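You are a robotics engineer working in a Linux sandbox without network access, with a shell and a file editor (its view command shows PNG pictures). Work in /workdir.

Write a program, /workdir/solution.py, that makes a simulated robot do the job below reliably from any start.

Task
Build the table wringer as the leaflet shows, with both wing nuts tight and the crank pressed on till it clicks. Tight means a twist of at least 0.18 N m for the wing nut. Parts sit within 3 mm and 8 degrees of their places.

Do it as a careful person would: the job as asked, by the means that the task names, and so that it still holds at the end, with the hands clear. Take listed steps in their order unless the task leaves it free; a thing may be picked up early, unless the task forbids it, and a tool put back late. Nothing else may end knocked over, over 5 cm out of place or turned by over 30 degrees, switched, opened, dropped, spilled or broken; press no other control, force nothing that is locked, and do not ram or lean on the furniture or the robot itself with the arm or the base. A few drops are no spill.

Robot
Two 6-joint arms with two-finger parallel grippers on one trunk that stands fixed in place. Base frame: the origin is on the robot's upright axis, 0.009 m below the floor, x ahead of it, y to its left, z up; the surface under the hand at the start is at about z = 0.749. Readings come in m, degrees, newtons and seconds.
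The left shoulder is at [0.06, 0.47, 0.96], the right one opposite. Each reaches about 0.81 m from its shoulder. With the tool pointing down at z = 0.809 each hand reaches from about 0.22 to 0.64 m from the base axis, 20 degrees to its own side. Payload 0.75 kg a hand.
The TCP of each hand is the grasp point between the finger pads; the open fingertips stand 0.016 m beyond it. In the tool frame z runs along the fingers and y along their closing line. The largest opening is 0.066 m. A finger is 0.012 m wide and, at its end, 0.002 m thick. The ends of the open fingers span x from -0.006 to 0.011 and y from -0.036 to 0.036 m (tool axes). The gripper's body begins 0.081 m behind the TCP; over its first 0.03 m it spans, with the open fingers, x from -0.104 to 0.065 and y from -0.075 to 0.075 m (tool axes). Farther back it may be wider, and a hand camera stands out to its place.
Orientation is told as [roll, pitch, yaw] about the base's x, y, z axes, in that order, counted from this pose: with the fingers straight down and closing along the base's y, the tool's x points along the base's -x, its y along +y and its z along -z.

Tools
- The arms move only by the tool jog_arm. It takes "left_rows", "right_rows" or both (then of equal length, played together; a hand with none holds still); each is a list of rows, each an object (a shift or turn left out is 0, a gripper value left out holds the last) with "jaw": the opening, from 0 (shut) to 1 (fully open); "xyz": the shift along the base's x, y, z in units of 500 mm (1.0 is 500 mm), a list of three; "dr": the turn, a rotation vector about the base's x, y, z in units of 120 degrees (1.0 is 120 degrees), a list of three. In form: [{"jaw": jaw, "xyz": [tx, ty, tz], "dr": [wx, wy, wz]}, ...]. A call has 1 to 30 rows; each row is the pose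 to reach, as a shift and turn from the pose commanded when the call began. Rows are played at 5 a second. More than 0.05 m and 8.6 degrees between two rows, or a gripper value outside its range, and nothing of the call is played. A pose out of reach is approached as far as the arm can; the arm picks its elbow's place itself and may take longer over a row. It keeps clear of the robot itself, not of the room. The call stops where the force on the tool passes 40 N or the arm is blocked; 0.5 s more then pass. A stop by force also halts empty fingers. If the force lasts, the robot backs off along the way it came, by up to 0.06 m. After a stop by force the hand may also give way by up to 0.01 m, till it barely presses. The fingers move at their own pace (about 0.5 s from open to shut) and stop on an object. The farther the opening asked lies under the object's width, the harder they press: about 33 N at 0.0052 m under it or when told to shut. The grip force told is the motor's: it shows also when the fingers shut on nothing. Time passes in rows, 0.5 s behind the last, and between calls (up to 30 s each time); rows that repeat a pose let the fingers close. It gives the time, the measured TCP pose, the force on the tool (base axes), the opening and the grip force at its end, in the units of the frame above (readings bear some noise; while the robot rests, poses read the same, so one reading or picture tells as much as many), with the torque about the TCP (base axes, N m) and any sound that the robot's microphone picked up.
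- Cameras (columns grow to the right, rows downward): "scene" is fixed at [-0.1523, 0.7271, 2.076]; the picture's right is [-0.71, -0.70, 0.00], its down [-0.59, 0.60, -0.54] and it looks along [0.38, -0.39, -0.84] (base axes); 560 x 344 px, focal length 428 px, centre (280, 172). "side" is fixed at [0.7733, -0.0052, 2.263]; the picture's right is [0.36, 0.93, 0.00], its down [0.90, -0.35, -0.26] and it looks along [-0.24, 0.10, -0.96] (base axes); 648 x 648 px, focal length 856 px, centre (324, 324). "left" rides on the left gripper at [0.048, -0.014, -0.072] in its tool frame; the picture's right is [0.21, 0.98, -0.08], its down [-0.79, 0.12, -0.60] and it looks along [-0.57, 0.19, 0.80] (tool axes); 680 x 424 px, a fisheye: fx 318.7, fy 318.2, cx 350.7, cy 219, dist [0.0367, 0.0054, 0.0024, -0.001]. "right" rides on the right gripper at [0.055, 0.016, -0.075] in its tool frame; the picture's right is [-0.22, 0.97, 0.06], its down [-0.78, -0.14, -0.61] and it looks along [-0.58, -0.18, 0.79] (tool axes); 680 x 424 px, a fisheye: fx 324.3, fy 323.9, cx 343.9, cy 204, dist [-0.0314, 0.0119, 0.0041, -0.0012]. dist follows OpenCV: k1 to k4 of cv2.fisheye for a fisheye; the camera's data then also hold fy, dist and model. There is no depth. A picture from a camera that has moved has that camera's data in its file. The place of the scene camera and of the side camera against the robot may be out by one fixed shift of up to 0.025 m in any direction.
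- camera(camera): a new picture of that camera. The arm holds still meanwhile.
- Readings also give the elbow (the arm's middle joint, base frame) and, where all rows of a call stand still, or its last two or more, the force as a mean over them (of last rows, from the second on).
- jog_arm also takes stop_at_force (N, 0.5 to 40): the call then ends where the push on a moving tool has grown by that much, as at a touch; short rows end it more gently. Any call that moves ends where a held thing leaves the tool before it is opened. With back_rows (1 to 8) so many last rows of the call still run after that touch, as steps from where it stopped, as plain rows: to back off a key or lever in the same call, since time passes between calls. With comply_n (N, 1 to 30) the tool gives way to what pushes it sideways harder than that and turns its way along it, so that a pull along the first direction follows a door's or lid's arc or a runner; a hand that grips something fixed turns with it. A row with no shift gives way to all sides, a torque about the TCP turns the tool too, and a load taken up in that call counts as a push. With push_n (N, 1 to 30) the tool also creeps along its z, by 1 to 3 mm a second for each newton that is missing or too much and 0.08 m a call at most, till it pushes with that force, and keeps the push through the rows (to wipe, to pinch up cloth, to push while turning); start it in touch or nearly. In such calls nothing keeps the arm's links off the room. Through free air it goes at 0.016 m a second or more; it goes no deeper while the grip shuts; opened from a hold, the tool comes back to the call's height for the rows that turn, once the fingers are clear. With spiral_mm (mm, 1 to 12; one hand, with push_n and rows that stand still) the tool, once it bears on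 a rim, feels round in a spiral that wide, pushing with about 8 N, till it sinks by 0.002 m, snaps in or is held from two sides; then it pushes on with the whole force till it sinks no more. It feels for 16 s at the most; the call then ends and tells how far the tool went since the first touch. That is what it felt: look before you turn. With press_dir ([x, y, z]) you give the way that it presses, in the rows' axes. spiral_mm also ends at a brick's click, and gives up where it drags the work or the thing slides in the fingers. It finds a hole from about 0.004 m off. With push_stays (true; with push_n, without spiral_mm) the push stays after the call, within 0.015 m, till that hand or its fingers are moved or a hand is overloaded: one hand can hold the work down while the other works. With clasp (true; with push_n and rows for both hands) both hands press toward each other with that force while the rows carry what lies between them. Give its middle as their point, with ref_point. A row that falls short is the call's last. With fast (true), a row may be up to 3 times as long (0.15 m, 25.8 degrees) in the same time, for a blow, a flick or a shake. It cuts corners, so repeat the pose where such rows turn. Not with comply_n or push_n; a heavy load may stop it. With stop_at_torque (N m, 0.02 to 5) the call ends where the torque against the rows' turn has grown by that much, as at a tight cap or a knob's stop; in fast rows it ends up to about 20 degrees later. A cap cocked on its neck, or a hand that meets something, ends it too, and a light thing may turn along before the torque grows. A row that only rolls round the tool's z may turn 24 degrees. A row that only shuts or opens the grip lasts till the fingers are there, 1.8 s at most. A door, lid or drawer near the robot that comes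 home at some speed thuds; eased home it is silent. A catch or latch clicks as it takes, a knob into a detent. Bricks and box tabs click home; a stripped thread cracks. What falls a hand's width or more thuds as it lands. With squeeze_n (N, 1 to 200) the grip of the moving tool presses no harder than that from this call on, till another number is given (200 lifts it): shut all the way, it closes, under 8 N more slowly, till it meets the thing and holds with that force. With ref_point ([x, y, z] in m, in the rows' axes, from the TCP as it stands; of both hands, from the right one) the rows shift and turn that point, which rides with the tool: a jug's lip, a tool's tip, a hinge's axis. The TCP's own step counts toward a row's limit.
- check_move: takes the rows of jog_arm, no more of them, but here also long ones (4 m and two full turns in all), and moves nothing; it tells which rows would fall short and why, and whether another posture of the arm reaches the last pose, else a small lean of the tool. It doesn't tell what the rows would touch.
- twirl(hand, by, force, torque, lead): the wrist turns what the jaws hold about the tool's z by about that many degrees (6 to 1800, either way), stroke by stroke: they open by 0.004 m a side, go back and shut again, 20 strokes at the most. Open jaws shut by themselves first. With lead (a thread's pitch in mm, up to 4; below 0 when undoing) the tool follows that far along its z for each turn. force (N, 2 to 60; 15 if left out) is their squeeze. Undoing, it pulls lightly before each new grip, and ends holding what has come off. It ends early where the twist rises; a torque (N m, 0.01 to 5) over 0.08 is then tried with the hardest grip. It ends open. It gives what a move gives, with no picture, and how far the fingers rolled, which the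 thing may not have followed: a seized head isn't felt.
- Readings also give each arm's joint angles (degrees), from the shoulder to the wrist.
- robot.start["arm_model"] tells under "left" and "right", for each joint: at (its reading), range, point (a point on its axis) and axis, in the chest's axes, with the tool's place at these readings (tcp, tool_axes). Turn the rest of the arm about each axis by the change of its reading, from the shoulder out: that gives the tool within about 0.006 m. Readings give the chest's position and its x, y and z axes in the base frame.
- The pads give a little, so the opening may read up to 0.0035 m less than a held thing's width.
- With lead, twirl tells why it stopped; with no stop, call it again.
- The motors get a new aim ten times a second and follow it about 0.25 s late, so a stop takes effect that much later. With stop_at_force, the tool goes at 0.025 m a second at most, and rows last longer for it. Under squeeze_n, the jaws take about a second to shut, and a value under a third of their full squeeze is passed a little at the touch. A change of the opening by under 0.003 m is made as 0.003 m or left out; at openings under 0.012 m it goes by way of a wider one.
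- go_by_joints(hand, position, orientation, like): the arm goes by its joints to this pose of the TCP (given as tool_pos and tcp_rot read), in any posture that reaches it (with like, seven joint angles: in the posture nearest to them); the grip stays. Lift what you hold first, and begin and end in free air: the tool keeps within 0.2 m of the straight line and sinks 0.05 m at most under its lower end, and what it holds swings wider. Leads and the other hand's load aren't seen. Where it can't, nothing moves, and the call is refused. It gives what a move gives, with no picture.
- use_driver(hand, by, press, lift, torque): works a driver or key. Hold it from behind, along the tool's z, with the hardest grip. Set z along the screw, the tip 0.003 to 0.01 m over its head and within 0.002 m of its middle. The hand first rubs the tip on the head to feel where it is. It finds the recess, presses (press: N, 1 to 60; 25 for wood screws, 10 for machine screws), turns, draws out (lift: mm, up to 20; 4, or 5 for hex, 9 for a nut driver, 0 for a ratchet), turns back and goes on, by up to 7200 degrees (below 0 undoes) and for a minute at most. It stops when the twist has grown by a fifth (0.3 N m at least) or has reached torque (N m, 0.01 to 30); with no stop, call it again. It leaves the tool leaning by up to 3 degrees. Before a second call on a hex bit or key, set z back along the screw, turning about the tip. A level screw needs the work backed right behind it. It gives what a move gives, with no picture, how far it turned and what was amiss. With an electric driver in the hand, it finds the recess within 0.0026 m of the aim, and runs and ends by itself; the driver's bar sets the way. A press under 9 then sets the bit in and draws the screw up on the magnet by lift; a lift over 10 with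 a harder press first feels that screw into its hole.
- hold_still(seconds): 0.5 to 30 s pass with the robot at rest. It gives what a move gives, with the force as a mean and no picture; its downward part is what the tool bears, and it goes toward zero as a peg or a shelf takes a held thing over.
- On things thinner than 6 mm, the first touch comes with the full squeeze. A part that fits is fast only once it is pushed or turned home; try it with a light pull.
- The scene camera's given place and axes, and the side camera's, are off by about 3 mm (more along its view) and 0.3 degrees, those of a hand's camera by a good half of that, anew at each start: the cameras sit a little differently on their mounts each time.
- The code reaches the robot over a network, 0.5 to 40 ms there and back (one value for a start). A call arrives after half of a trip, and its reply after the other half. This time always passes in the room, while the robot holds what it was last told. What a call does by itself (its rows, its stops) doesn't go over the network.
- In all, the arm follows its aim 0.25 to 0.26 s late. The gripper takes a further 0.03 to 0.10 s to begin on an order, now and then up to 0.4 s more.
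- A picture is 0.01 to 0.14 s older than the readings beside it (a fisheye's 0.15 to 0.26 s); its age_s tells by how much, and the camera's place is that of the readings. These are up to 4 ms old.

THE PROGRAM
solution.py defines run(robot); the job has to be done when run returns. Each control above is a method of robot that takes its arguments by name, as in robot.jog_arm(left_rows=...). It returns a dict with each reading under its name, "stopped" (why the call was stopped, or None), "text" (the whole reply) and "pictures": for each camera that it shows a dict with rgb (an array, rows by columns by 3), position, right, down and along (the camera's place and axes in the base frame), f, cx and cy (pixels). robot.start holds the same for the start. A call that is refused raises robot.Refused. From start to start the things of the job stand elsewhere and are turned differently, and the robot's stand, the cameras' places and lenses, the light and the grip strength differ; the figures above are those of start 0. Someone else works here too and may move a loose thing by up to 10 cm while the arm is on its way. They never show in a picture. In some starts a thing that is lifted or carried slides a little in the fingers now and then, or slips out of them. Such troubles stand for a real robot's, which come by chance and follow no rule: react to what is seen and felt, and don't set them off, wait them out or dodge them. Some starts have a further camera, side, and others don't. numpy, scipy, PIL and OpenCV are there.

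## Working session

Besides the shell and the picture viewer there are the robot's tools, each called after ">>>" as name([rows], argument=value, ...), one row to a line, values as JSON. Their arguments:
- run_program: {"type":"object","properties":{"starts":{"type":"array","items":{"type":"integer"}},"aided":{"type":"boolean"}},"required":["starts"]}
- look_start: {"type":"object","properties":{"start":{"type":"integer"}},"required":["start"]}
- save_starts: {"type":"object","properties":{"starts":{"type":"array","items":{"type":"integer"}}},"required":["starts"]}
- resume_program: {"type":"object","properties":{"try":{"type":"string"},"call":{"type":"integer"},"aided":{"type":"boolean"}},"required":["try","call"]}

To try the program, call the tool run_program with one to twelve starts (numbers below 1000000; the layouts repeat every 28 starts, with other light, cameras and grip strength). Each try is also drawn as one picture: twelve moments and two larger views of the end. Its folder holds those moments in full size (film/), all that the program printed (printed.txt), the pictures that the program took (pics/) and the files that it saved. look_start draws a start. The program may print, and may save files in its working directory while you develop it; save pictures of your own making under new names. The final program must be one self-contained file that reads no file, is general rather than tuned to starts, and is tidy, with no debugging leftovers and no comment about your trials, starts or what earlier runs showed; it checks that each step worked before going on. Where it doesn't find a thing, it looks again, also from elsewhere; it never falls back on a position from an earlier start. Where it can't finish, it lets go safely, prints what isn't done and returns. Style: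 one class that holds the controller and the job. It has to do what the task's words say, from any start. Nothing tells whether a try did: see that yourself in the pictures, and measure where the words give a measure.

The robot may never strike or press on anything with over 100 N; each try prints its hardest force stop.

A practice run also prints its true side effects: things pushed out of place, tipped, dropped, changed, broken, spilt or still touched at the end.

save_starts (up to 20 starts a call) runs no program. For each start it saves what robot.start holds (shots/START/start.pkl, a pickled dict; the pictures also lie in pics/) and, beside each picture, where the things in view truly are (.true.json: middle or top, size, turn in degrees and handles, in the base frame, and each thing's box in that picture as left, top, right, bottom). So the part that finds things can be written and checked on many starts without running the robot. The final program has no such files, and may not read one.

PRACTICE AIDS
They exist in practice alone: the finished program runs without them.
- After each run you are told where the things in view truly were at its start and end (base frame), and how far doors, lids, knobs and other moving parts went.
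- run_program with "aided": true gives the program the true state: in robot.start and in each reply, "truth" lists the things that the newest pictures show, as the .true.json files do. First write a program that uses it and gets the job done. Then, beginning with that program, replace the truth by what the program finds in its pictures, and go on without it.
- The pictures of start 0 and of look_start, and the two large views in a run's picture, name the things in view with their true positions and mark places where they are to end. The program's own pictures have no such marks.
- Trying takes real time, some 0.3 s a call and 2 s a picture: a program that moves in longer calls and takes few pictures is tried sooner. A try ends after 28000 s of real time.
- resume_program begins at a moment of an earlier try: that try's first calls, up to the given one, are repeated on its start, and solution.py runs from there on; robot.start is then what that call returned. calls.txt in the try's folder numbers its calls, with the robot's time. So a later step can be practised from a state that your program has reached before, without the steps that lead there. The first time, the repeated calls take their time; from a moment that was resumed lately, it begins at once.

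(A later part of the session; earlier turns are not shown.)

```bash
cd /workdir; cat src/f_plan.py
```

```text
# ---------------------------------------------------------------- room on the table

CELL, MAP_CORNER, MAP_SIZE = 2.5 * MM, np.array([-0.1, -1.0]), np.array([460, 880])
MARGINS = np.array([1.5, 4, 7, 12, 20, 32]) * MM


def level(pose, height):
    """The pose with the same place and heading that stands upright at a height."""
    return shift(*pose[:2, 3], height) @ rz(heading(pose[:3, 0]))


def grid(step, height):
    x, y = np.mgrid[0.17:0.9:step, -0.85:1.1:step]
    return np.dstack([x, y, np.full_like(x, height)])


def middle(thing):
    return apply(thing.pose, thing.kind.form.centre)


def corners_of(thing):
    return apply(thing.pose, thing.kind.form.corners)


def berth(points, corners):
    """How far, seen from above, points lie outside the hull of some corners."""
    sides = ConvexHull(corners[:, :2]).equations
    return (points[..., :2] @ sides[:, :2].T + sides[:, 2]).max(-1)


def sketch(form, count=60):
    """A few points spread over a shape's edges."""
    points = np.vstack([form.corners, form.points, form.rims[:, :3] - form.rims[:, 6:7] * [0, 0, 1]
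                        * np.abs(form.rims[:, 3:4])])
    chosen, far = [], norm(points - form.centre)
    while len(chosen) < count and far.max() > 0.011:
        chosen.append(points[far.argmax()])
        far = np.minimum(far if len(chosen) > 1 else np.inf, norm(points - chosen[-1]))
    return np.array(chosen)


def cells_of(points):
    return np.clip((points[..., :2] - MAP_CORNER) / CELL + 0.5, 0, MAP_SIZE - 1).astype(np.int32)


def relief(bodies, table):
    """Heights of the table, the robot's stand and the bodies, widened by each of the margins."""
    x, y = MAP_CORNER[:, None, None] + CELL * np.mgrid[:MAP_SIZE[0], :MAP_SIZE[1]]
    heights = np.where((x < 0.18) & (np.abs(y) < 0.64), 0.85, table).astype(np.float32)
    heights[np.hypot(x - 0.06, np.abs(y) - 0.47) < 0.085] = 1.0
    for form, pose in bodies:
        cells = cells_of(apply(pose, form.corners))
        area = tuple(slice(a, b + 1) for a, b in zip(cells.min(0), cells.max(0)))
        eye = apply(pose, form.centre) + [0, 0, 60]
        beams = unit(np.dstack([x[area], y[area], 0 * x[area] + table]).reshape(-1, 3) - eye)
        top = eye[2] + cast(form, apply(inv(pose), eye), beams @ pose[:3, :3])[0] * beams[:, 2]
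        top = np.where(top > table, np.maximum(top, table + 6 * MM), table)
        heights[area] = np.maximum(heights[area], top.reshape(x[area].shape))
    discs = [np.uint8(np.hypot(*np.mgrid[-13:14, -13:14]) <= m / CELL + 0.5) for m in MARGINS]
    return Record(table=table, tops=np.dstack([cv2.dilate(heights, disc) for disc in discs])
                  .reshape(-1, len(MARGINS)))


def headroom(ground, points):
    """For each set of points and each margin, the least height above the relief."""
    cells = cells_of(points)
    tops = ground.tops[cells[..., 0] * MAP_SIZE[1] + cells[..., 1]]
    return (points[..., 2:].astype(np.float32) - tops).min(-2)


def clearance(ground, points):
    """For each set of points, by how many of the margins it is clear of the relief."""
    return (headroom(ground, points) > 0.8 * MARGINS).sum(-1)


def finger_points(opening):
    sections = [(16, -2.6, 7.6, 0, 2), (8, -5.4, 9.2, 1, 5.5), (0, -8.2, 10.8, 1.5, 9),
                (-12, -12.5, 13.2, 3, 14), (-30, -19, 17, 4, 22), (-44, -25, 26, 3, 31),
                (-62, -31, 28, 3, 35)]
    return np.array([(x, side * (opening / MM / 2 + y), z) for z, x0, x1, y0, y1 in sections
                     for side in SIDES for x, y in ((x0, y0), (x0, y1), (x1, y0), (x1, y1),
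                                                    ((x0 + x1) / 2, y1))]) * MM


def palm_points():
    across = np.interp(np.linspace(-108, 72, 9), [-108, -45, 45, 72], [32, 77, 77, 36])
    points = [(x, y, -60) for x in (32, 51, 70) for y in (-34, -12, 12, 34)]
    for x, half in zip(np.linspace(-108, 72, 9), across):
        points += [(x, y, -78) for y in np.linspace(-half, half, round(half / 11) + 1)]
        points += [(x, side * half, z) for side in SIDES for z in (-112, -145)]
    return np.array(points) * MM


def prod_poses():
    """Poses in which a corner of the shut fingertips pushes on a shaft's end, clear of the cheek.

    The end lies at the origin and faces along x.
    """
    tools = np.array([rz(way) @ rx(lean) @ rz(roll) @ DOWN for way in range(-10, 191, 10)
                      for lean in (40, 50, 60, 70) for roll in range(-180, 1, 30)])
    tips = apply_each(tools, MM * np.array([(x, y, 16) for x in (-2.6, 7.6) for y in (-1.5, 1.5)]))
    corners = tips[np.arange(len(tips)), tips[..., 0].argmin(1)]
    tools = shift(*-(corners + (tips.mean(1) - corners) * [0, 0.25, 0.25]).T) @ tools
    for points, face, width in ((finger_points(0), -0.005, 0.042), (PALM, 0.012, 0.052)):
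        x, y, _ = apply_each(tools, points).T
        tools = tools[((x > face) | (np.abs(y) > width)).all(0)]
    return tools


PALM = palm_points()
PRODS = prod_poses()


def arm_points(tools, joints):
    """Points on the gripper's body and under the forearm."""
    waist, slope = np.radians(joints[..., 0]), np.radians(joints[..., 1] + joints[..., 2])
    along = np.stack([np.cos(waist) * np.sin(slope), np.sin(waist) * np.sin(slope), np.cos(slope)], -1)
    aside = np.stack([-np.sin(waist), np.cos(waist), 0 * waist], -1)
    axes = np.stack([along, aside, np.cross(aside, along)], -2)
    forearm = np.array([(-back, y, 0.04) for back in np.arange(0, 0.23, 0.028) for y in (-0.03, 0, 0.03)])
    wrist = apply_each(tools, np.array([[0, 0, -HAND]]))
    return np.concatenate([apply_each(tools, PALM), wrist + forearm @ axes], -2)


def effort(arm, tools, opening, ground, rise=0.04, weight=0):
    """How awkward it is for an arm to bring its tool to each pose; infinite where it cannot."""
    joints = solve(arm, tools)
    room = np.minimum(leeway(joints), leeway(solve(arm, shift(z=rise) @ tools)) + 2)
    cost = np.where(room > 0, 4 * np.exp(-np.maximum(room, 0) / 6) + 2 * (1 + tools[..., 2, 2]), np.inf)
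    cost += np.maximum([2 * (joints[..., 1] - 64), (np.abs(joints[..., 3]) - 105) / 5,
                        (26 - joints[..., 4]) / 3], 0).sum(0)
    if weight:
        spare = payload(joints) - weight
        cost += np.where(spare > -0.3, 40 * np.exp(-3 * np.maximum(spare, -0.3)), np.inf)
    can = np.isfinite(cost)
    fingers = headroom(ground, apply_each(tools[can], finger_points(opening))) > -1.5 * MM
    cost[can] += np.array([np.inf, 3, 1, 0.3, 0, 0, 0])[fingers.sum(-1)]
    can = np.isfinite(cost)
    body = clearance(ground, arm_points(tools[can], joints[can]))
    cost[can] += np.array([np.inf, 8, 3, 1.2, 0.4, 0, 0])[body]
    return cost


def grip_efforts(arms, kind, poses, ground, rise=0.04):
    """Efforts by arm, grip, pose and twin for holding a thing at some poses."""
    twins = np.reshape(poses, (-1, 1, 4, 4)) @ kind.twins
    return np.array([[effort(arm, twins @ grip.pose, grip.opening, ground, rise, kind.weight) + grip.cost
                      + slant_cost(kind, twins @ grip.pose) for grip in kind.grips] for arm in arms])


def slant_cost(kind, tools):
    """The fingers close level, unless they hold something round."""
    round_thing = "roller" in kind.name or kind.name == "crank"
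    return np.where(round_thing | (np.abs(tools[..., 2, 1]) < 0.25), 0, np.inf)


def relay(arms, thing, stops, final, ground, later, must_stop):
    """The first leg of the easiest way to get a thing into a grip from which it can be seated.

    final holds the effort of seating by arm and grip; on the way the thing may be put down at
    any of the stops, for another grip or the other arm.
    """
    here = grip_efforts(arms, thing.kind, thing.pose, ground)[:, :, 0] + thing.grudges
    onward = final + (np.inf if must_stop else 0)
    if (here.min(-1) + onward).min() > 9:
        there = grip_efforts(arms, thing.kind, stops.poses, later)
        if "roller" in thing.kind.name:
            sliding = Record(**{**vars(thing.kind), "weight": 0})
            ends = grip_efforts(arms, sliding, stops.poses[:len(stops.poses) // 3], later, 0.02)
            there = np.maximum(there, ends[:, :, stops.settles])
        holding, least = final, there.min(-1)
        for _ in range(4):
            lying_there = (least + holding[..., None]).min((0, 1))[stops.settles]
            through = least + lying_there + stops.costs + 5
            holding = np.minimum(final, through.min(-1, initial=np.inf))
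        onward = np.minimum(onward, through.min(-1, initial=np.inf))
    total = here + onward[..., None]
    a, g, t = np.unravel_index(total.argmin(), total.shape)
    if np.isinf(total.min()):
        raise Setback("no grip is within reach")
    leg = Record(arm=arms[a], grip=thing.kind.grips[g], twin=thing.kind.twins[t], choice=(a, g),
                 stop=None, lifts=True, cost=total.min())
    if must_stop or onward[a, g] < final[a, g]:
        i = through[a, g].argmin()
        twin = thing.kind.twins[there[a, g, i].argmin()]
        leg.stop, leg.settled = stops.poses[i] @ twin, stops.poses[stops.settles[i]]
    return leg


def odd_pinch(arms, thing, ground):
    """The easiest way to pinch a small thing about its middle, whichever way it is turned."""
    points, best = apply(thing.pose, sketch(thing.kind.form)), Record(cost=np.inf)
    boss = {"wing nut": (0, 0, 0.007), "crank": (0, 0, 0.013)}.get(thing.kind.name)
    centre = apply(thing.pose, boss or thing.kind.form.centre)
    points = points[norm(points - centre) < 0.036]
    for yaw in range(0, 360, 10):
        extent = apply(rz(-yaw), points - centre)[:, 1]
        opening = min(np.ptp(extent) + 0.009, OPEN)
        tools = (shift(*centre) @ rz(yaw) @ shift(y=(extent.min() + extent.max()) / 2)
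                 @ ry(np.arange(-55, 56, 5)) @ DOWN @ inv(TIP))
        for arm in arms:
            costs = effort(arm, tools, opening, ground, 0.02) + 30 * opening
            if costs.min() < best.cost:
                grip = Record(pose=inv(thing.pose) @ tools[costs.argmin()], width=None, opening=opening)
                best = Record(arm=arm, grip=grip, twin=SAME, stop=None, lifts=True, cost=costs.min())
    if np.isinf(best.cost):
        raise Setback("no hand can get at it")
    return best


def bar_slide(arms, bar, ground, plot):
    """A way to slide the bar by a corner of its head to where it can be lifted by its middle."""
    scale, centre, legs = bar.kind.form.high[0] / 155, middle(bar), []
    steps = [np.append(rz(way)[:3, 0] * length, [0, 0, turn]) for way in range(0, 360, 30)
             for length in (0.05, 0.1, 0.15) for turn in (0, 0.5, -0.5)]
    paths = np.array([[moved(bar.pose, t * step) for t in (0.2, 0.4, 0.6, 0.8, 1)] for step in steps])
    points = apply_each(paths, sketch(bar.kind.form) * [1, 1, 0])
    stops = paths[(headroom(ground, points)[..., 1] > -0.005).all(1) & within(points, plot, 0).all((1, 2)), -1]
    onward = np.minimum(grip_efforts(arms, bar.kind, stops, ground).min((0, 1, 3)), 100 * stops[:, 0, 3])
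    lugs = [grip for x in SIDES for y in SIDES for grip in pinches((x * CHEEK, y * 26, 7.5), rz(90), 40)]
    for arm, grip in ((arm, grip) for grip in sized(lugs, scale / MM) for arm in arms):
        costs = effort(arm, np.vstack([[bar.pose], stops]) @ grip.pose, grip.opening, ground, 0.01)
        legs += [Record(arm=arm, grip=grip, twin=SAME, stop=stop, lifts=False, cost=cost)
                 for stop, cost in zip(stops, costs[0] + costs[1:] + onward) if np.isfinite(cost)]
    if not legs:
        raise Setback("no hand can get at it")
    return min(legs, key=lambda leg: leg.cost + 5 * norm(leg.stop[:3, 3] - centre))


def free_stops(kind, ground, plot, lies=1, count=1000):
    """Poses on the bare table in which a thing may be put down, most of them between the arms.

    Each settles into one of them: a nut rights itself, and a roller is slid on along its axis.
    """
    dice, roller = np.random.default_rng(0), "roller" in kind.name
    x, y, yaw, luck = dice.uniform([0.2, -0.5, 0, 0], [0.75, 1, 360, 1], (40 * count, 4)).T
    nearer, farther = (np.hypot(x - 0.06, np.abs(y) + side * 0.47) for side in (-1, 1))
    keep = (nearer < 0.66) & ((farther < 0.7) | (luck < (0.12 if kind.small or roller else 1)))
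    order = np.argsort(roller * np.where(luck < 0.015, 0, nearer + farther)[keep], kind="stable")
    places = (shift(x[keep], y[keep], ground.table) @ rz(yaw[keep]))[order]
    lies = [shift(z=kind.form.high[2])] if roller else kind.lies[:lies + (kind.name in ("crank", "wing nut"))]
    points = np.vstack([apply(lie, sketch(kind.form)) for lie in lies]) * [1, 1, 0]

    def costs_at(places):
        spread = apply_each(places, np.vstack([points, points[:24] * [1, 0.2, 0]]))
        free = (headroom(ground, spread) > -2 * MM).sum(1) * within(spread, plot, 0.04 * kind.small).all(1)
        return np.where(free >= 4 + kind.small, (6 - free) * 0.7, np.inf)

    places = places[np.isfinite(costs_at(places))][:count * (1 + roller) // len(kind.twins) // len(lies)]
    landings = [(lie, 0, i) for i, lie in enumerate(lies)]
    if kind.name == "wing nut":
        landings += [(shift(z=abs(lean) / 8 * MM) @ ry(lean), (lean / 12) ** 2, 1) for lean in (10, -10, 18, -18)]
    if roller:
        landings += [(shift(x) @ lies[0], 8 + costs_at(places @ shift(x)), 0) for x in (0.14, -0.14)]
    return Record(poses=np.vstack([places @ lie for lie, _, _ in landings]),
                  costs=np.hstack([costs_at(places) + cost for _, cost, _ in landings]),
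                  settles=np.hstack([np.arange(len(places)) + i * len(places) for _, _, i in landings]))


def raised(arm, joints, height):
    """The posture with the tool that much higher, drawn in as far as the arm's reach demands."""
    if not height:
        return joints
    pose = shift(z=height) @ forward(arm.name, joints)
    wrist = pose[:3, 3] - HAND * pose[:3, 2] - SHOULDER[arm.name]
    most = np.sqrt(max(0.598 ** 2 - wrist[2] ** 2, 0.01))
    pose[:2, 3] -= unit(wrist[:2]) * max(0, norm(wrist[:2]) - most)
    return np.clip(postures(arm.name, pose), JOINT_LOW, JOINT_HIGH)


def way_off(arm, tool, ground):
    """The direction in which a tool best leaves a pose: back along itself, or else more upwards."""
    ways = unit(np.linspace(-tool[:3, 2], [0, 0, 1], 4))
    tools = np.array([shift(*ways.T * far) @ tool for far in (0.025, 0.05, 0.075)])
    clear = clearance(ground, arm_points(tools, solve(arm, tools))).min(0)
    return ways[np.minimum(clear, 4).argmax()]


def safest_route(arm, goal, carried, ground):
    """Postures from the arm's aim to the goal that keep the hand and its load off the relief.

    It also gives the clearance of each step.
    """
    heights = (0, 0.04, 0.1, 0.17, 0.26)
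    ups, downs = ([raised(arm, joints, height) for height in heights
                   if not height or forward(arm.name, joints)[2, 3] + height < ground.table + 0.42]
                  for joints in (arm.aim, goal))

    def leg(a, b):
        path = np.linspace(a, b, 2 + int(norm((b - a) * [1, 1, 0.6, 0.4, 0.4, 0.3]) / 1.5))
        tools = biased(arm.name, arm.bias, path)
        points = np.concatenate([apply_each(tools, carried), arm_points(tools, path)], 1)
        clear = clearance(ground, points)
        risk = np.array([400, 60, 25, 10, 4, 2, 1])[clear]
        return Record(cost=(risk[1:] + risk[:-1]) @ norm(np.diff(points, axis=0)).max(1),
                      path=path[1:], clear=clear[1:])

    climbs, descents = ([leg(a, b) for a, b in zip(ups, ups[1:])],
                        [leg(b, a) for a, b in zip(downs, downs[1:])])
    legs = min(([*climbs[:i], leg(ups[i], downs[j]), *descents[:j][::-1]]
                for i, j in np.ndindex(len(ups), len(downs))),
               key=lambda legs: sum(leg.cost for leg in legs))
    return np.vstack([arm.aim, *(leg.path for leg in legs)]), np.hstack([leg.clear for leg in legs])


def seat_of(name, end, scale):
    """Where a part belongs, in the frame's axes; end tells which cheek it goes to."""
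    x, y, z = {"pan": (0, 0, 7), "bearing": (CHEEK, 0, SLOT_FLOOR), "cream roller": (0, 0, 80.5),
               "grey roller": (0, 0, 120.5), "brass block": (CHEEK, 0, 125.5),
               "buffer": (CHEEK, 0, 160), "bar": (0, 0, POST_TOP),
               "wing nut": (CHEEK, STUD, POST_TOP + 14), "crank": (158.5, 0, 80.5)}[name]
    return shift(*np.array([x * end, y, z]) * scale * MM) @ ry(90 * (name == "crank"))


def turns_at_seat(name):
    """The turns about its own z that a part is free to have at its seat."""
    return rz(np.arange(0, 360, 15)) if name in ("wing nut", "crank") else SAME[None]


def swing_cost(cranks):
    """Let go with its handle high, a crank that is not yet home would swing off."""
    return 12 * np.maximum(cranks[..., 2, 0] + 0.7, 0)


def short_of(name, seat, distance):
    """The pose in which a part has that far left to go to its seat, in the frame's axes."""
    return (shift(x=distance) if name == "crank" else shift(z=distance)) @ seat


def misfit(name, pose, place):
    """The gap from a place to a part's pose in the frame's axes, but for the turn that is free."""
    if name in ("pan", "bearing", "brass block", "bar"):
        return gap(pose, place)
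    axis = 0 if "roller" in name else 2
    return np.append((pose - place)[:3, 3], np.cross(place[:3, axis], pose[:3, axis]))


def sits(kind, error):
    if kind.name == "pan":   # anywhere in its pocket, but not with an edge on the rim
        highest = error[2] + np.abs(error[3:5]) @ kind.form.high[1::-1]
        return norm(error[:2]) < 3.2 * MM and highest < 3.5 * MM
    return norm(error[:3]) < 2.6 * MM and norm(error[3:]) < np.radians(6)
STAGES = {"pan": (14, 6, 0), "bearing": (127, 119.7, 62), "cream roller": (112, 92, 0),
          "grey roller": (72, 52, 0), "brass block": (61, 54.2, 0), "buffer": (26, 11.5, 0),
          "bar": (33, 26.3, 0), "wing nut": (19, 12.3, 0), "crank": (45.5, 21.5, 5)}
```

```bash
cd /workdir; cat src/f_find.py; cat src/e_see.py
```

```text
def lying(kind, pose, millimetres, degrees):
    """A prior for a thing that lies about at a pose."""
    along = pose[:3, 0] if abs(pose[2, 0]) < 0.7 else pose[:3, 2]
    return expect(kind.form, pose, (millimetres, millimetres, *kind.wobble, degrees),
                  rz(heading(along)))


def nearest_twin(kind, pose, former):
    twins = pose @ kind.twins
    return twins[(twins[:, :3, :3] * former[:3, :3]).sum((1, 2)).argmax()]


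def find_large(views, kind, lie, spots, yaws, others):
    """Poses among the spots in which a large thing shows by both its paints and its edges."""
    finds = []
    for guess in sweep(views, kind.form, lie, spots, yaws, 3):
        near = best_views(views, kind.form, guess.pose, others, 3)
        if near:
            pose = track(near[0], lying(kind, guess.pose, 10, 2.5), others).pose
            found = fit(near, lying(kind, pose, 10, 2.5), others, reaches=(10, 6, 4))
            finds.append(Record(kind=kind, pose=found.pose, score=guess.score + found.score))
    return finds


def marks_shown(view, kind, pose, others):
    """How much of a thing's marks a view shows, and could show, as it lies and end for end."""
    pose, shown = fit([view], lying(kind, pose, 4, 1), others).pose, np.zeros((2, 2))
    slides = np.mgrid[-2:3, -2:3].reshape(2, -1, 1).transpose(1, 2, 0)
    for i, turned in enumerate((pose, pose @ rz(180))):
        edge = edges_in(view, kind.marks, turned, [(kind.form, turned), *others], 1.5)
        if len(edge.pixels) > 5:
            shown[:, i] = support(view, edge, edge.pixels + slides, 1.2).sum(1).max(), len(edge.pixels)
    return shown


def mosaic(views, spots, others=()):
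    """The logarithm of the colours at spots of the table's plane, and where any view shows them."""
    total = weights = 0.0
    for view in views:
        pixels, shown = unhidden(view, spots, others)
        weight = (shown / norm(spots - view.pose[:3, 3]) ** 6)[..., None]
        total, weights = total + weight * sample(view.rgb, pixels), weights + weight
    return np.log(total / (weights + 1e-9) + 8).astype(np.float32), weights[..., 0] > 0


def find_table(views, centre, height):
    """The table's rectangle, by its straight edges round a spot near its middle."""
    step, halves = 0.005, np.array([110, 200])
    cells = np.dstack(np.mgrid[-halves[0]:halves[0] + 1, -halves[1]:halves[1] + 1])
    plan, shown = mosaic(views, np.insert(centre[:2] + cells * step, 2, height, 2))
    shown = cv2.erode(np.float32(shown & (plan[..., 1] > 3.9)), np.ones((5, 5)))
    plan = blur(plan, 1) @ np.float32([[3, 0, 0], [-3, -3, 1], [0, 3, 0]])
    best = Record(score=-1)
    for yaw in np.arange(-12, 12.1, 0.5):
        pixels = (cells @ rz(yaw)[:2, :2].T + halves)[..., ::-1]
        image, weight = sample(plan, pixels), sample(shown, pixels)[..., None]
        score, middle = 0, []
        for axis, size in enumerate(np.round(TABLE_SIZE / step).astype(int)):
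            slope = np.moveaxis(np.gradient(image, axis=axis) * weight, axis, 0)[:, 60:-60]
            lines = norm(np.median(slope, 1)) ** 0.7
            pairs = lines[size:] + lines[:-size]
            score += pairs.max()
            middle.append((pairs.argmax() + size / 2 - halves[axis]) * step)
        if score > best.score:
            best = Record(score=score, pose=shift(*centre[:2], height) @ rz(yaw) @ shift(*middle))
    return best.pose


TABLE_SIZE = np.array([0.7, 1.395])


def within(points, plot, margin=0.035):
    """Tells which points lie over the table, whose middle is at plot."""
    return (np.abs(apply(inv(plot), points)[..., :2]) < TABLE_SIZE / 2 - margin).all(-1)


def tint_within(views, plot):
    """The middling colour of the table in a camera's views."""
    spots, found = grid(0.02, plot[2, 3]), []
    spots = spots[within(spots, plot)]
    for view in views:
        pixels, shown = unhidden(view, spots[norm(spots - view.pose[:3, 3]) < 0.6], ())
        found.append(sample(colours(view.rgb), pixels)[shown > 0])
    found = np.vstack(found)
    return np.median(found[norm((found - np.median(found, 0)) * [3, 3, 1]) < 0.5], 0)


def find_clutter(views, spots, plot, others):
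    """Things on the table that are not of the kit, each taken for a tall drum."""
    plan, shown = mosaic(views, spots, others)
    shown &= within(spots, plot @ shift(0.04), -0.03)
    covered = np.uint8(shown & (plan[..., 0] < np.median(plan[shown][:, 0]) - 0.6))
    rims = cv2.findContours(covered, cv2.RETR_EXTERNAL, cv2.CHAIN_APPROX_SIMPLE)[0]
    cv2.drawContours(covered, rims, -1, 1, cv2.FILLED)
    depth, drums = cv2.distanceTransform(covered, cv2.DIST_L2, 5) * norm(spots[0, 1] - spots[0, 0]), []
    while depth.max() > 0.03:
        spot, radius = spots[np.unravel_index(depth.argmax(), depth.shape)], depth.max() + 0.005
        form = shape([lathe((0, 0, 0), 2, [(0, radius / MM), (90, radius / MM)], "black")], 1.0, 10)
        drums.append(Record(kind=Record(name="clutter", form=form, small=False, marks=None), pose=shift(*spot)))
        depth[norm(spots - spot) < radius + 0.03] = 0
    return drums


def unhidden(view, points, others):
    """Pixels of points, and one for each that the view shows, else zero."""
    back = inv(view.pose)
    seen = apply(back, points)
    pixels = project(view.lens, seen)
    shown = sample(view.clear, pixels) > 0.9
    bodies = [(form, back @ pose) for form, pose in others]
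    shown[shown] = cast_all(bodies, unit(seen[shown]))[0] > norm(seen[shown])
    return pixels, shown.astype(np.float32)


def busy_spots(views, spots, plot, others):
    """The spots of a grid that show edges running all ways, as small parts do; plainest first."""
    total, weights = 0.0, 0.02
    for view in views:
        height, width = view.clear.shape
        beams = rays(view.lens, np.dstack(np.meshgrid(np.arange(1.5, width, 4), np.arange(1.5, height, 4))))
        beams, eye = beams @ view.pose[:3, :3].T, view.pose[:3, 3]
        floor = eye + beams * (plot[2, 3] - eye[2]) / np.minimum(beams[..., 2:], -0.05)
        free = unhidden(view, floor, others)[1] * within(floor, plot, 0)
        free = cv2.erode(cv2.resize(free, (width, height)), np.ones((7, 7))) > 0.9
        image = np.log(blur(view.rgb.astype(np.float32), 1) + 20)
        gy, gx = np.gradient(image, axis=(0, 1))
        gain = free / (norm(gx) ** 2 + norm(gy) ** 2 + 0.008)
        size = 0.011 * view.lens.fx / (eye[2] - plot[2, 3] + 0.05)
        xx, yy, xy = (blur((a * b).sum(2) * gain, size) for a, b in ((gx, gx), (gy, gy), (gx, gy)))
        pixels, shown = unhidden(view, spots + [0, 0, 0.01], others)
        weight = blur(shown, 1.5) ** 2 * (0.4 / norm(spots - eye)) ** 4
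        total = total + weight * sample(xx + yy - np.hypot(xx - yy, 2 * xy), pixels)
        weights = weights + weight
    score = total / weights
    peaks = (score == cv2.dilate(score, np.ones((9, 9)))) & (score > 0.02)
    return spots[peaks][np.argsort(-score[peaks])]


def shading(form, pose, eye, beams):
    """Four layers that a shape's picture is made of: its top, itself, its shadow and the ground."""
    beams, size = beams.reshape(-1, 3) @ pose[:3, :3], beams.shape[:2]
    far, higher = (cast(form, apply(inv(pose), eye + [0, 0, up]), beams)[0].reshape(size)
                   for up in (0, 1e-4))
    top, whole = (blur(np.float32(mask), 0.8) for mask in (higher > far + 0.9e-4, far < 9))
    return np.array([top, whole, blur(whole, 3) * (1 - whole), np.ones_like(whole)])


def resemblance(view, kinds, lies, spot, others):
    """How much of what a view shows round a spot each small kind explains, in each lie and yaw."""
    size, slide, step = 38, 13, 1.7 * MM
    eye, centre, wide = view.pose[:3, 3], spot + [0, 0, 0.012], (size + 2 * slide,) * 2
    across = unit(np.cross(centre - eye, [1, 0, 0]))
    axes = np.array([across, np.cross(unit(centre - eye), across)]) * step
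    beams = unit(centre + (np.dstack(np.indices(wide)) - (wide[0] - 1) / 2) @ axes - eye)
    pixels, weight = unhidden(view, eye + beams * (spot[2] - eye[2]) / beams[..., 2:], others)
    weight = cv2.erode(weight, np.ones((3, 3)))
    patch = np.moveaxis(sample(colours(view.rgb, 1.2), pixels) * [3, 3, 1], 2, 0)
    patch -= (patch * weight).sum((1, 2), keepdims=True) / (weight.sum() + 1e-6)

    def slid(layers, images):
        sums = np.fft.irfft2(np.fft.rfft2(layers, wide).conj() * np.fft.rfft2(images * weight))
        return np.moveaxis(sums[..., :2 * slide + 1, :2 * slide + 1], (-2, -1), (0, 1))

    variance = slid(np.ones((size, size)), np.square(patch).sum(0)) + 0.004 * size ** 2
    finds = []
    for kind, lie in ((kind, lie) for kind in kinds for lie in kind.lies[:lies]):
        odds = odds_at(view, pixels, kind.form.paints[0])
        period = kind.period if abs(lie[2, 2]) > 0.99 else 360
        for yaw in range(0, period * int((weight * odds).sum() > 15), 15):
            pose = shift(*spot) @ rz(yaw) @ lie
            layers = shading(kind.form, pose, eye, beams[slide:-slide, slide:-slide])
            shared = slid(layers[:, None], patch)
            factors = np.linalg.solve(slid(layers[:, None] * layers, 1) + np.eye(4), shared)
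            score = ((factors * shared).sum((2, 3)) / variance
                     * np.sqrt(0.01 + np.abs(slid(layers[1], odds)) / layers[1].sum()))
            beam = centre + (np.array(divmod(score.argmax(), 2 * slide + 1)) - slide) @ axes - eye
            place = eye + beam * (centre[2] - eye[2]) / beam[2]
            finds.append(Record(kind=kind, lie=lie, pose=shift(*(place - centre)) @ pose, score=score.max()))
    return sorted(finds, key=lambda found: -found.score)


def scan(view, form, poses, reach=0.014):
    """Slides a shape's outline, in each of some poses, over a view; gives the best places first."""
    eye, centre = view.pose[:3, 3], apply(poses[0], form.centre)
    slide, half = (int(view.lens.fx * size / norm(centre - eye)) for size in (reach, 1.2 * form.radius))
    origin = project(view.lens, apply(inv(view.pose), centre))
    patch = origin + np.dstack(np.indices((2 * (slide + half) + 1,) * 2)) - slide - half
    shown, finds = {}, []
    for pose in poses:
        edge, total = edges_in(view, form, pose, ()), np.zeros((2 * slide + 1,) * 2, np.float32)
        ways = np.round(np.degrees(np.arctan2(*edge.normals.T[::-1])) / 20) % 18 * 20
        corners = np.clip(edge.pixels - origin + half + 0.5, 0, 2 * half).astype(int)
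        for (x, y), key in zip(corners, zip(ways, *edge.paints)):
            if key not in shown:
                point = Record(normals=rz(key[0])[None, :2, 0], paints=np.array(key[1:])[:, None])
                shown[key] = support(view, point, patch, 1.2)
            total += shown[key][x:x + len(total), y:y + len(total)]
        pixel = origin + divmod(total.argmax(), len(total)) - slide
        beam = view.pose[:3, :3] @ rays(view.lens, pixel)
        place = eye + beam * (centre[2] - eye[2]) / beam[2]
        finds.append(Record(pose=shift(*place - centre) @ pose, score=total.max() / (len(ways) + 5)))
    return sorted(finds, key=lambda found: -found.score)


def identify(view, kinds, lies, spot, others):
    """The small things that may lie near a spot of a close view, the likeliest first."""
    guesses, finds = resemblance(view, kinds, lies, spot, others), []
    if guesses and norm((middle(guesses[0]) - spot)[:2]) > 0.016:
        guesses = resemblance(view, kinds, lies, np.append(middle(guesses[0])[:2], spot[2]), others)
    for kind, lie in ((kind, lie) for kind in kinds for lie in kind.lies[:lies]):
        likely = [guess for guess in guesses if guess.lie is lie and guess.score > 0.3 * guesses[0].score]
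        if not likely:
            continue
        yaws = np.arange(0, kind.period if abs(lie[2, 2]) > 0.99 else 360, 4)
        scanned = scan(view, kind.form, likely[0].pose @ inv(lie) @ rz(yaws) @ lie)
        fits = [*(track(view, lying(kind, guess.pose, 2.5, 7), others, 375) for guess in likely[:2]),
                *(fit([view], lying(kind, guess.pose, 2, 4), others, reaches=(3, 2, 2)) for guess in scanned[:4])]
        weight = likely[0].score ** 0.5 * (1 if lie is kind.lies[0] or kind.name == "wing nut" else 0.8)
        finds += [Record(kind=kind, pose=found.pose, score=weight * (found.score + found.weakest) / 2) for found in fits]
    return sorted(finds, key=lambda found: -found.score)

# ---------------------------------------------------------------- seeing

# A paint lies inside soft bounds on log red/green, log blue/green and log brightness, each
# counted from the table's; a bound is three factors and a constant.
TINTS = {
    "table": [(26, -23, 5.5, 4.7), (0, 16, 0.3, 6.2), (-17, -7, 1.2, 6.2)],
    "green": [(-14, 4.5, -4, -1.7), (-25, -14.5, -1, -5.3)],
    "steel": [(-35, 16, -8.5, -4.4), (23, 11.5, -0.3, 5.9), (-11.5, 1, 3.4, 7.9)],
    "wood": [(-16, -7.5, -1.3, 4.2), (17, -15, -1.8, -2.9)],
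    "brass": [(7.5, -20, 1.4, -5.3), (-14, -6.5, -2.6, 3.8)],
    "red": [(5, 4.5, 2, 5.6), (23, 13, -1.3, -6.4)],
    "cream": [(-61, 0, -7, -2.2), (2, -7, -7.4, 8), (22, -19, 8.8, 6.1)],
    "grey": [(-27, 5, -1.1, -3.1), (21, 18.5, 0.4, 6), (-24, 8, -18, -3.9)],
    "white": [(-33, 27, -4.3, -4.2), (41, -3, 4.7, 9.6), (-2, 0, 3.3, 7.7)],
    "black": [(0, 0, -5, -6)],
}
TINTS["mirror"] = TINTS["steel"]
FIELD_OF_VIEW = 62.0


def blur(image, width):
    return cv2.GaussianBlur(image, (0, 0), width)


def colours(rgb, softness=1.0):
    level = np.log(blur(rgb.astype(np.float32), softness) + 8)
    return level @ np.float32([[1, 0, 0], [-1, -1, 1], [0, 1, 0]])


def table_tint(pictures):
    """The commonest warm colour in a camera's pictures, which is the table's."""
    u, v, level = np.vstack([colours(rgb, 2)[:250:3, ::3].reshape(-1, 3) for rgb in pictures]).T
    warm = (level > 4.2) & (level < 5.5) & (u - v > 0.2)
    counts, us, vs = np.histogram2d(u[warm], v[warm], 100, [(-0.3, 0.7), (-0.9, 0.1)])
    i, j = np.unravel_index(cv2.GaussianBlur(counts, (0, 0), 3).argmax(), counts.shape)
    like = warm & (np.hypot(u - us[i], v - vs[j]) < 0.1)
    return np.median([u[like], v[like], level[like]], axis=1)


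def paint_odds(rgb, tint):
    """For each pixel and paint, from 0 to 255, how much it looks like that paint."""
    colour = colours(rgb) - np.float32(tint)
    like = (norm(colour[::4, ::4, :2]) < 0.08) & (np.abs(colour[::4, ::4, 2]) < 0.8)
    if like.mean() > 0.03:
        colour[..., 2] -= np.median(colour[::4, ::4, 2][like])
    odds = np.zeros((*rgb.shape[:2], len(PAINTS)), np.uint8)
    for name, bounds in TINTS.items():
        inside = [0.5 + 0.5 * np.tanh((colour @ b[:3] + b[3]) / 2) for b in np.float32(bounds)]
        odds[..., PAINTS.index(name)] = 255 * np.prod(inside, 0)
    odds[rgb.min(2) > 240, PAINTS.index("brass")] = 200   # glare
    return odds


def clear_field(lens, size, mount, opening):
    """One where a hand's camera looks past the fingers, else zero."""
    beams = rays(lens, np.dstack(np.meshgrid(np.arange(1, size[1], 3), np.arange(1, size[0], 3))))
    fingers = shape(finger_solids(opening / MM, True), 1.0, 100)
    free = np.isinf(cast_all([(fingers, inv(mount))], beams.reshape(-1, 3))[0])
    free = free.reshape(beams.shape[:2]) & (beams[..., 2] > np.cos(np.radians(FIELD_OF_VIEW)))
    clear = cv2.resize(free.astype(np.float32), size[::-1])
    return cv2.erode(clear, np.ones((7, 7)), borderValue=0)


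def odds_at(view, pixels, paints):
    height, width = view.clear.shape
    x, y = np.clip(pixels[..., 0] + 0.5, 0, width - 1), np.clip(pixels[..., 1] + 0.5, 0, height - 1)
    return view.odds[y.astype(int), x.astype(int), paints] / np.float32(255)


def support(view, edge, pixels, span):
    """How well, 0 to 1, the picture shows an outline's points at the given pixels."""
    if span not in view.blurred:
        image = blur(view.rgb.astype(np.float32), 0.6 * span)
        view.blurred[span] = np.log(image + 20)
    across, along = span * edge.normals, span * edge.normals @ [[0, 1], [-1, 0]]
    step, drift = (norm(sample(view.blurred[span], pixels + d) - sample(view.blurred[span], pixels - d))
                   for d in (across, along))
    score = np.maximum(step - drift, 0) / (step + 0.12)
    if span < 2 and PAINTS.index("wood") in edge.paints:   # its faint edges vie with its soft shadow's
        ramp = norm(sample(view.blurred[span], pixels + 3 * across) - sample(view.blurred[span], pixels - 3 * across))
        score = score ** 0.75 * np.clip((step / (ramp + 1e-6) - 0.34) / 0.16, 0.1, 1)
    for side, paint, other in ((-1, *edge.paints), (1, *edge.paints[::-1])):
        odds = odds_at(view, pixels + side * (span + 1.5) * edge.normals,
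                       np.where(paint > 0, paint, other))
        doubt = DOUBT[np.where(paint > 0, paint, other)]
        score = score * np.where(paint > 0, doubt + (1 - doubt) * odds,
                                 1 - (0.85 - 0.7 * doubt) * odds)
    return score * sample(view.clear, pixels)


DOUBT = np.array([{"wood": 0.6, "brass": 0.4, "steel": 0.3, "cream": 0.55, "white": 0.3,
                   "black": 0.3, "mirror": 0.8, "bore": 1}.get(name, 0.1) for name in PAINTS])


def nearest_edges(view, edge, reach):
    """For each outline point, the likeliest edge within reach pixels across it, and its weight."""
    offsets = np.arange(-reach - 1, reach + 1.01, 0.5)
    pixels = edge.pixels + offsets[:, None, None] * edge.normals
    light = sample(view.light, pixels)
    slope = norm(light[2:] - light[:-2])
    before, here, after = slope[:-2], slope[1:-1], slope[2:]
    weight = support(view, edge, pixels[2:-2], 1.2) * ((here >= before) & (here > after))
    offsets = offsets[2:-2, None] + 0.25 * (after - before) / np.maximum(
        2 * here - before - after, 1e-9)
    best = (weight * np.exp(-np.square(offsets / reach))).argmax(0), np.arange(len(edge.pixels))
    return edge.pixels + np.clip(offsets[best], -99, 99)[:, None] * edge.normals, weight[best]


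def displaced(prior, steps, points):
    """Points of the outer frame after small motions about the prior's pivot, in its axes."""
    local = apply(inv(prior.pivot), points)
    turns = Rotation.from_rotvec(steps[:, 3:]).as_matrix()
    return apply(prior.pivot, local @ turns.transpose(0, 2, 1) + steps[:, None, :3])


def expect(form, pose, slack, axes=np.eye(4), about=None):
    """A prior for a fit; slack holds millimetres along and degrees about the given axes."""
    pivot = axes.copy()
    pivot[:3, 3] = apply(pose, form.centre) if about is None else about
    return Record(form=form, pose=pose, pivot=pivot,
                  spread=np.array(slack, float) * np.repeat([MM, np.pi / 180], 3))


def stepped(prior, step):
    return prior.pivot @ nudge(step) @ inv(prior.pivot) @ prior.pose


def edges_in(view, form, pose, others, spacing=3.0):
    back = inv(view.pose)
    return outline(view, form, back @ pose, [(f, back @ p) for f, p in others], spacing)


def pixels_after(view, prior, edge, steps):
    points = displaced(prior, steps, apply(prior.pose, edge.points))
    return project(view.lens, apply(inv(view.pose), points))


def hunt(view, prior, others=(), count=1200):
    """Tries many poses round the prior, ever closer to the best; gives the step to that one."""
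    best, dice = np.zeros(6), np.random.default_rng(0)
    for narrow, span in ((1.2, 4.0), (0.45, 2.5), (0.15, 1.2)):
        edge = edges_in(view, prior.form, stepped(prior, best), others)
        if len(edge.pixels) < 8:
            break
        some = dice.permutation(len(edge.pixels))[:120]
        edge = Record(points=edge.points[some], normals=edge.normals[some],
                      paints=edge.paints[:, some])
        steps = best + np.vstack([np.zeros(6), dice.normal(size=(count, 6))]) * prior.spread * narrow
        score = support(view, edge, pixels_after(view, prior, edge, steps), span).mean(1)
        best = steps[(score - 0.002 * np.square(steps / prior.spread).sum(1)).argmax()]
        count = count // 2
    return best


def fit(views, prior, others=(), step=np.zeros(6), reaches=(6, 3, 2)):
    """Draws a shape's outline onto the pictures' edges; tells the pose and how well it shows."""
    probes = np.vstack([np.zeros(6), 1e-5 * np.eye(6)])
    firmness = np.diag(prior.spread ** -2.0)
    for reach in reaches:
        found = []
        for view in views:
            edge = edges_in(view, prior.form, stepped(prior, step), others)
            if len(edge.pixels) > 3:
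                found.append((view, edge, *nearest_edges(view, edge, reach)))
        if not found:
            return Record(pose=prior.pose, score=0.0, weakest=0.0, count=0, firmness=firmness)
        weight, width = np.concatenate([item[3] for item in found]), max(reach / 4, 0.5)
        for _ in range(4):
            errors = np.hstack([((pixels_after(view, prior, edge, step + probes) - target)
                                 * edge.normals).sum(2) for view, edge, target, _ in found])
            slopes, errors = (errors[1:] - errors[0]) / 1e-5, errors[0]
            pull = slopes * weight / (width ** 2 + errors ** 2) / 4
            step = step - np.linalg.solve(pull @ slopes.T + firmness,
                                          pull @ errors + firmness @ step)
    met, telling = weight * np.exp(-0.5 * errors ** 2), np.square(unit(slopes[:3].T).T[:2])
    return Record(pose=stepped(prior, step), score=met.sum() / (len(met) + 5), count=len(met),
                  weakest=((telling @ met + 0.5) / (telling.sum(1) + 2)).min(),
                  firmness=pull @ slopes.T + firmness)


def track(view, prior, others=(), count=1200):
    return fit([view], prior, others, hunt(view, prior, others, count))


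def probe_of(form, lie):
    """Points inside a shape that lies on the table, their paints, and a ring of points round it."""
    dice = np.random.default_rng(0)
    points = dice.uniform(form.low, form.high, (3000, 3))
    depth = np.maximum.reduceat(points @ form.planes[:, :3].T + form.planes[:, 3], form.starts, 1)
    inside = np.flatnonzero(depth.min(1) < 0)[:60 if form.radius > 0.05 else 16]
    corners = apply(lie, form.corners)
    hull = corners[ConvexHull(corners[:, :2]).vertices, :2]
    hull = np.vstack([hull, hull[:1]])
    way = np.concatenate([[0], np.cumsum(norm(np.diff(hull, axis=0)))])
    marks = np.linspace(0, way[-1], len(inside) * 2 // 3, endpoint=False)
    ring = np.column_stack([np.interp(marks, way, hull[:, i]) for i in range(2)])
    ring += 0.014 * unit(np.roll(ring, -1, 0) - np.roll(ring, 1, 0)) @ [[0, -1], [1, 0]]
    height = min(apply(lie, form.centre)[2], 0.025)
    return Record(inside=apply(lie, points[inside]), paints=form.paints[depth[inside].argmin(1)],
                  ring=np.insert(ring, 2, height, 1))


def likeness(views, points, paints):
    """Mean odds, over the views that show them, that points bear the given paints."""
    total = weights = 0.0
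    for view in views:
        seen = apply(inv(view.pose), points)
        pixels = project(view.lens, seen)
        weight = sample(view.clear, pixels) * np.minimum(0.4 / norm(seen), 1.3) ** 3
        total, weights = total + weight * odds_at(view, pixels, paints), weights + weight
    return (total + 0.015) / (weights + 0.05)


def sweep(views, form, lie, spots, yaws, most):
    """The poses, among spots on the table and yaws, where a shape's paints show best."""
    probe = probe_of(form, lie)
    middle = norm(probe.inside[:, :2]).argmin()
    paint = np.bincount(probe.paints).argmax()
    hint = likeness(views, spots + [0, 0, probe.inside[middle, 2]], probe.paints[middle])
    spots = spots[np.argsort(-hint)[:min(900, max(1, (hint > 0.35).sum()))]]
    scores = np.array([
        likeness(views, spots[:, None] + apply(rz(yaw), probe.inside), probe.paints).mean(1)
        - 0.7 * likeness(views, spots[:, None] + apply(rz(yaw), probe.ring), paint).mean(1)
        for yaw in yaws])
    found = []
    while len(found) < most and scores.max() > -1:
        i, j = np.unravel_index(scores.argmax(), scores.shape)
        found.append(Record(pose=shift(*spots[j]) @ rz(yaws[i]) @ lie, score=scores[i, j]))
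        scores[:, norm(spots - spots[j]) < 0.025] = -1
    return found


def best_views(views, form, pose, others, count):
    """The views that show most of a shape, and from nearest."""
    points = apply(pose, form.points[::max(1, len(form.points) // 40)])

    def worth(view):
        seen = apply(inv(view.pose), points)
        front = cast_all([(f, inv(view.pose) @ p) for f, p in others], unit(seen))[0] > norm(seen)
        shown = sample(view.clear, project(view.lens, seen)) * front
        return shown.mean() ** 2 / norm(seen).mean() ** 2

    ranked = sorted(((worth(view), i) for i, view in enumerate(views)), reverse=True)[:count]
    return [views[i] for value, i in ranked if value > 0.3 * ranked[0][0]]
```

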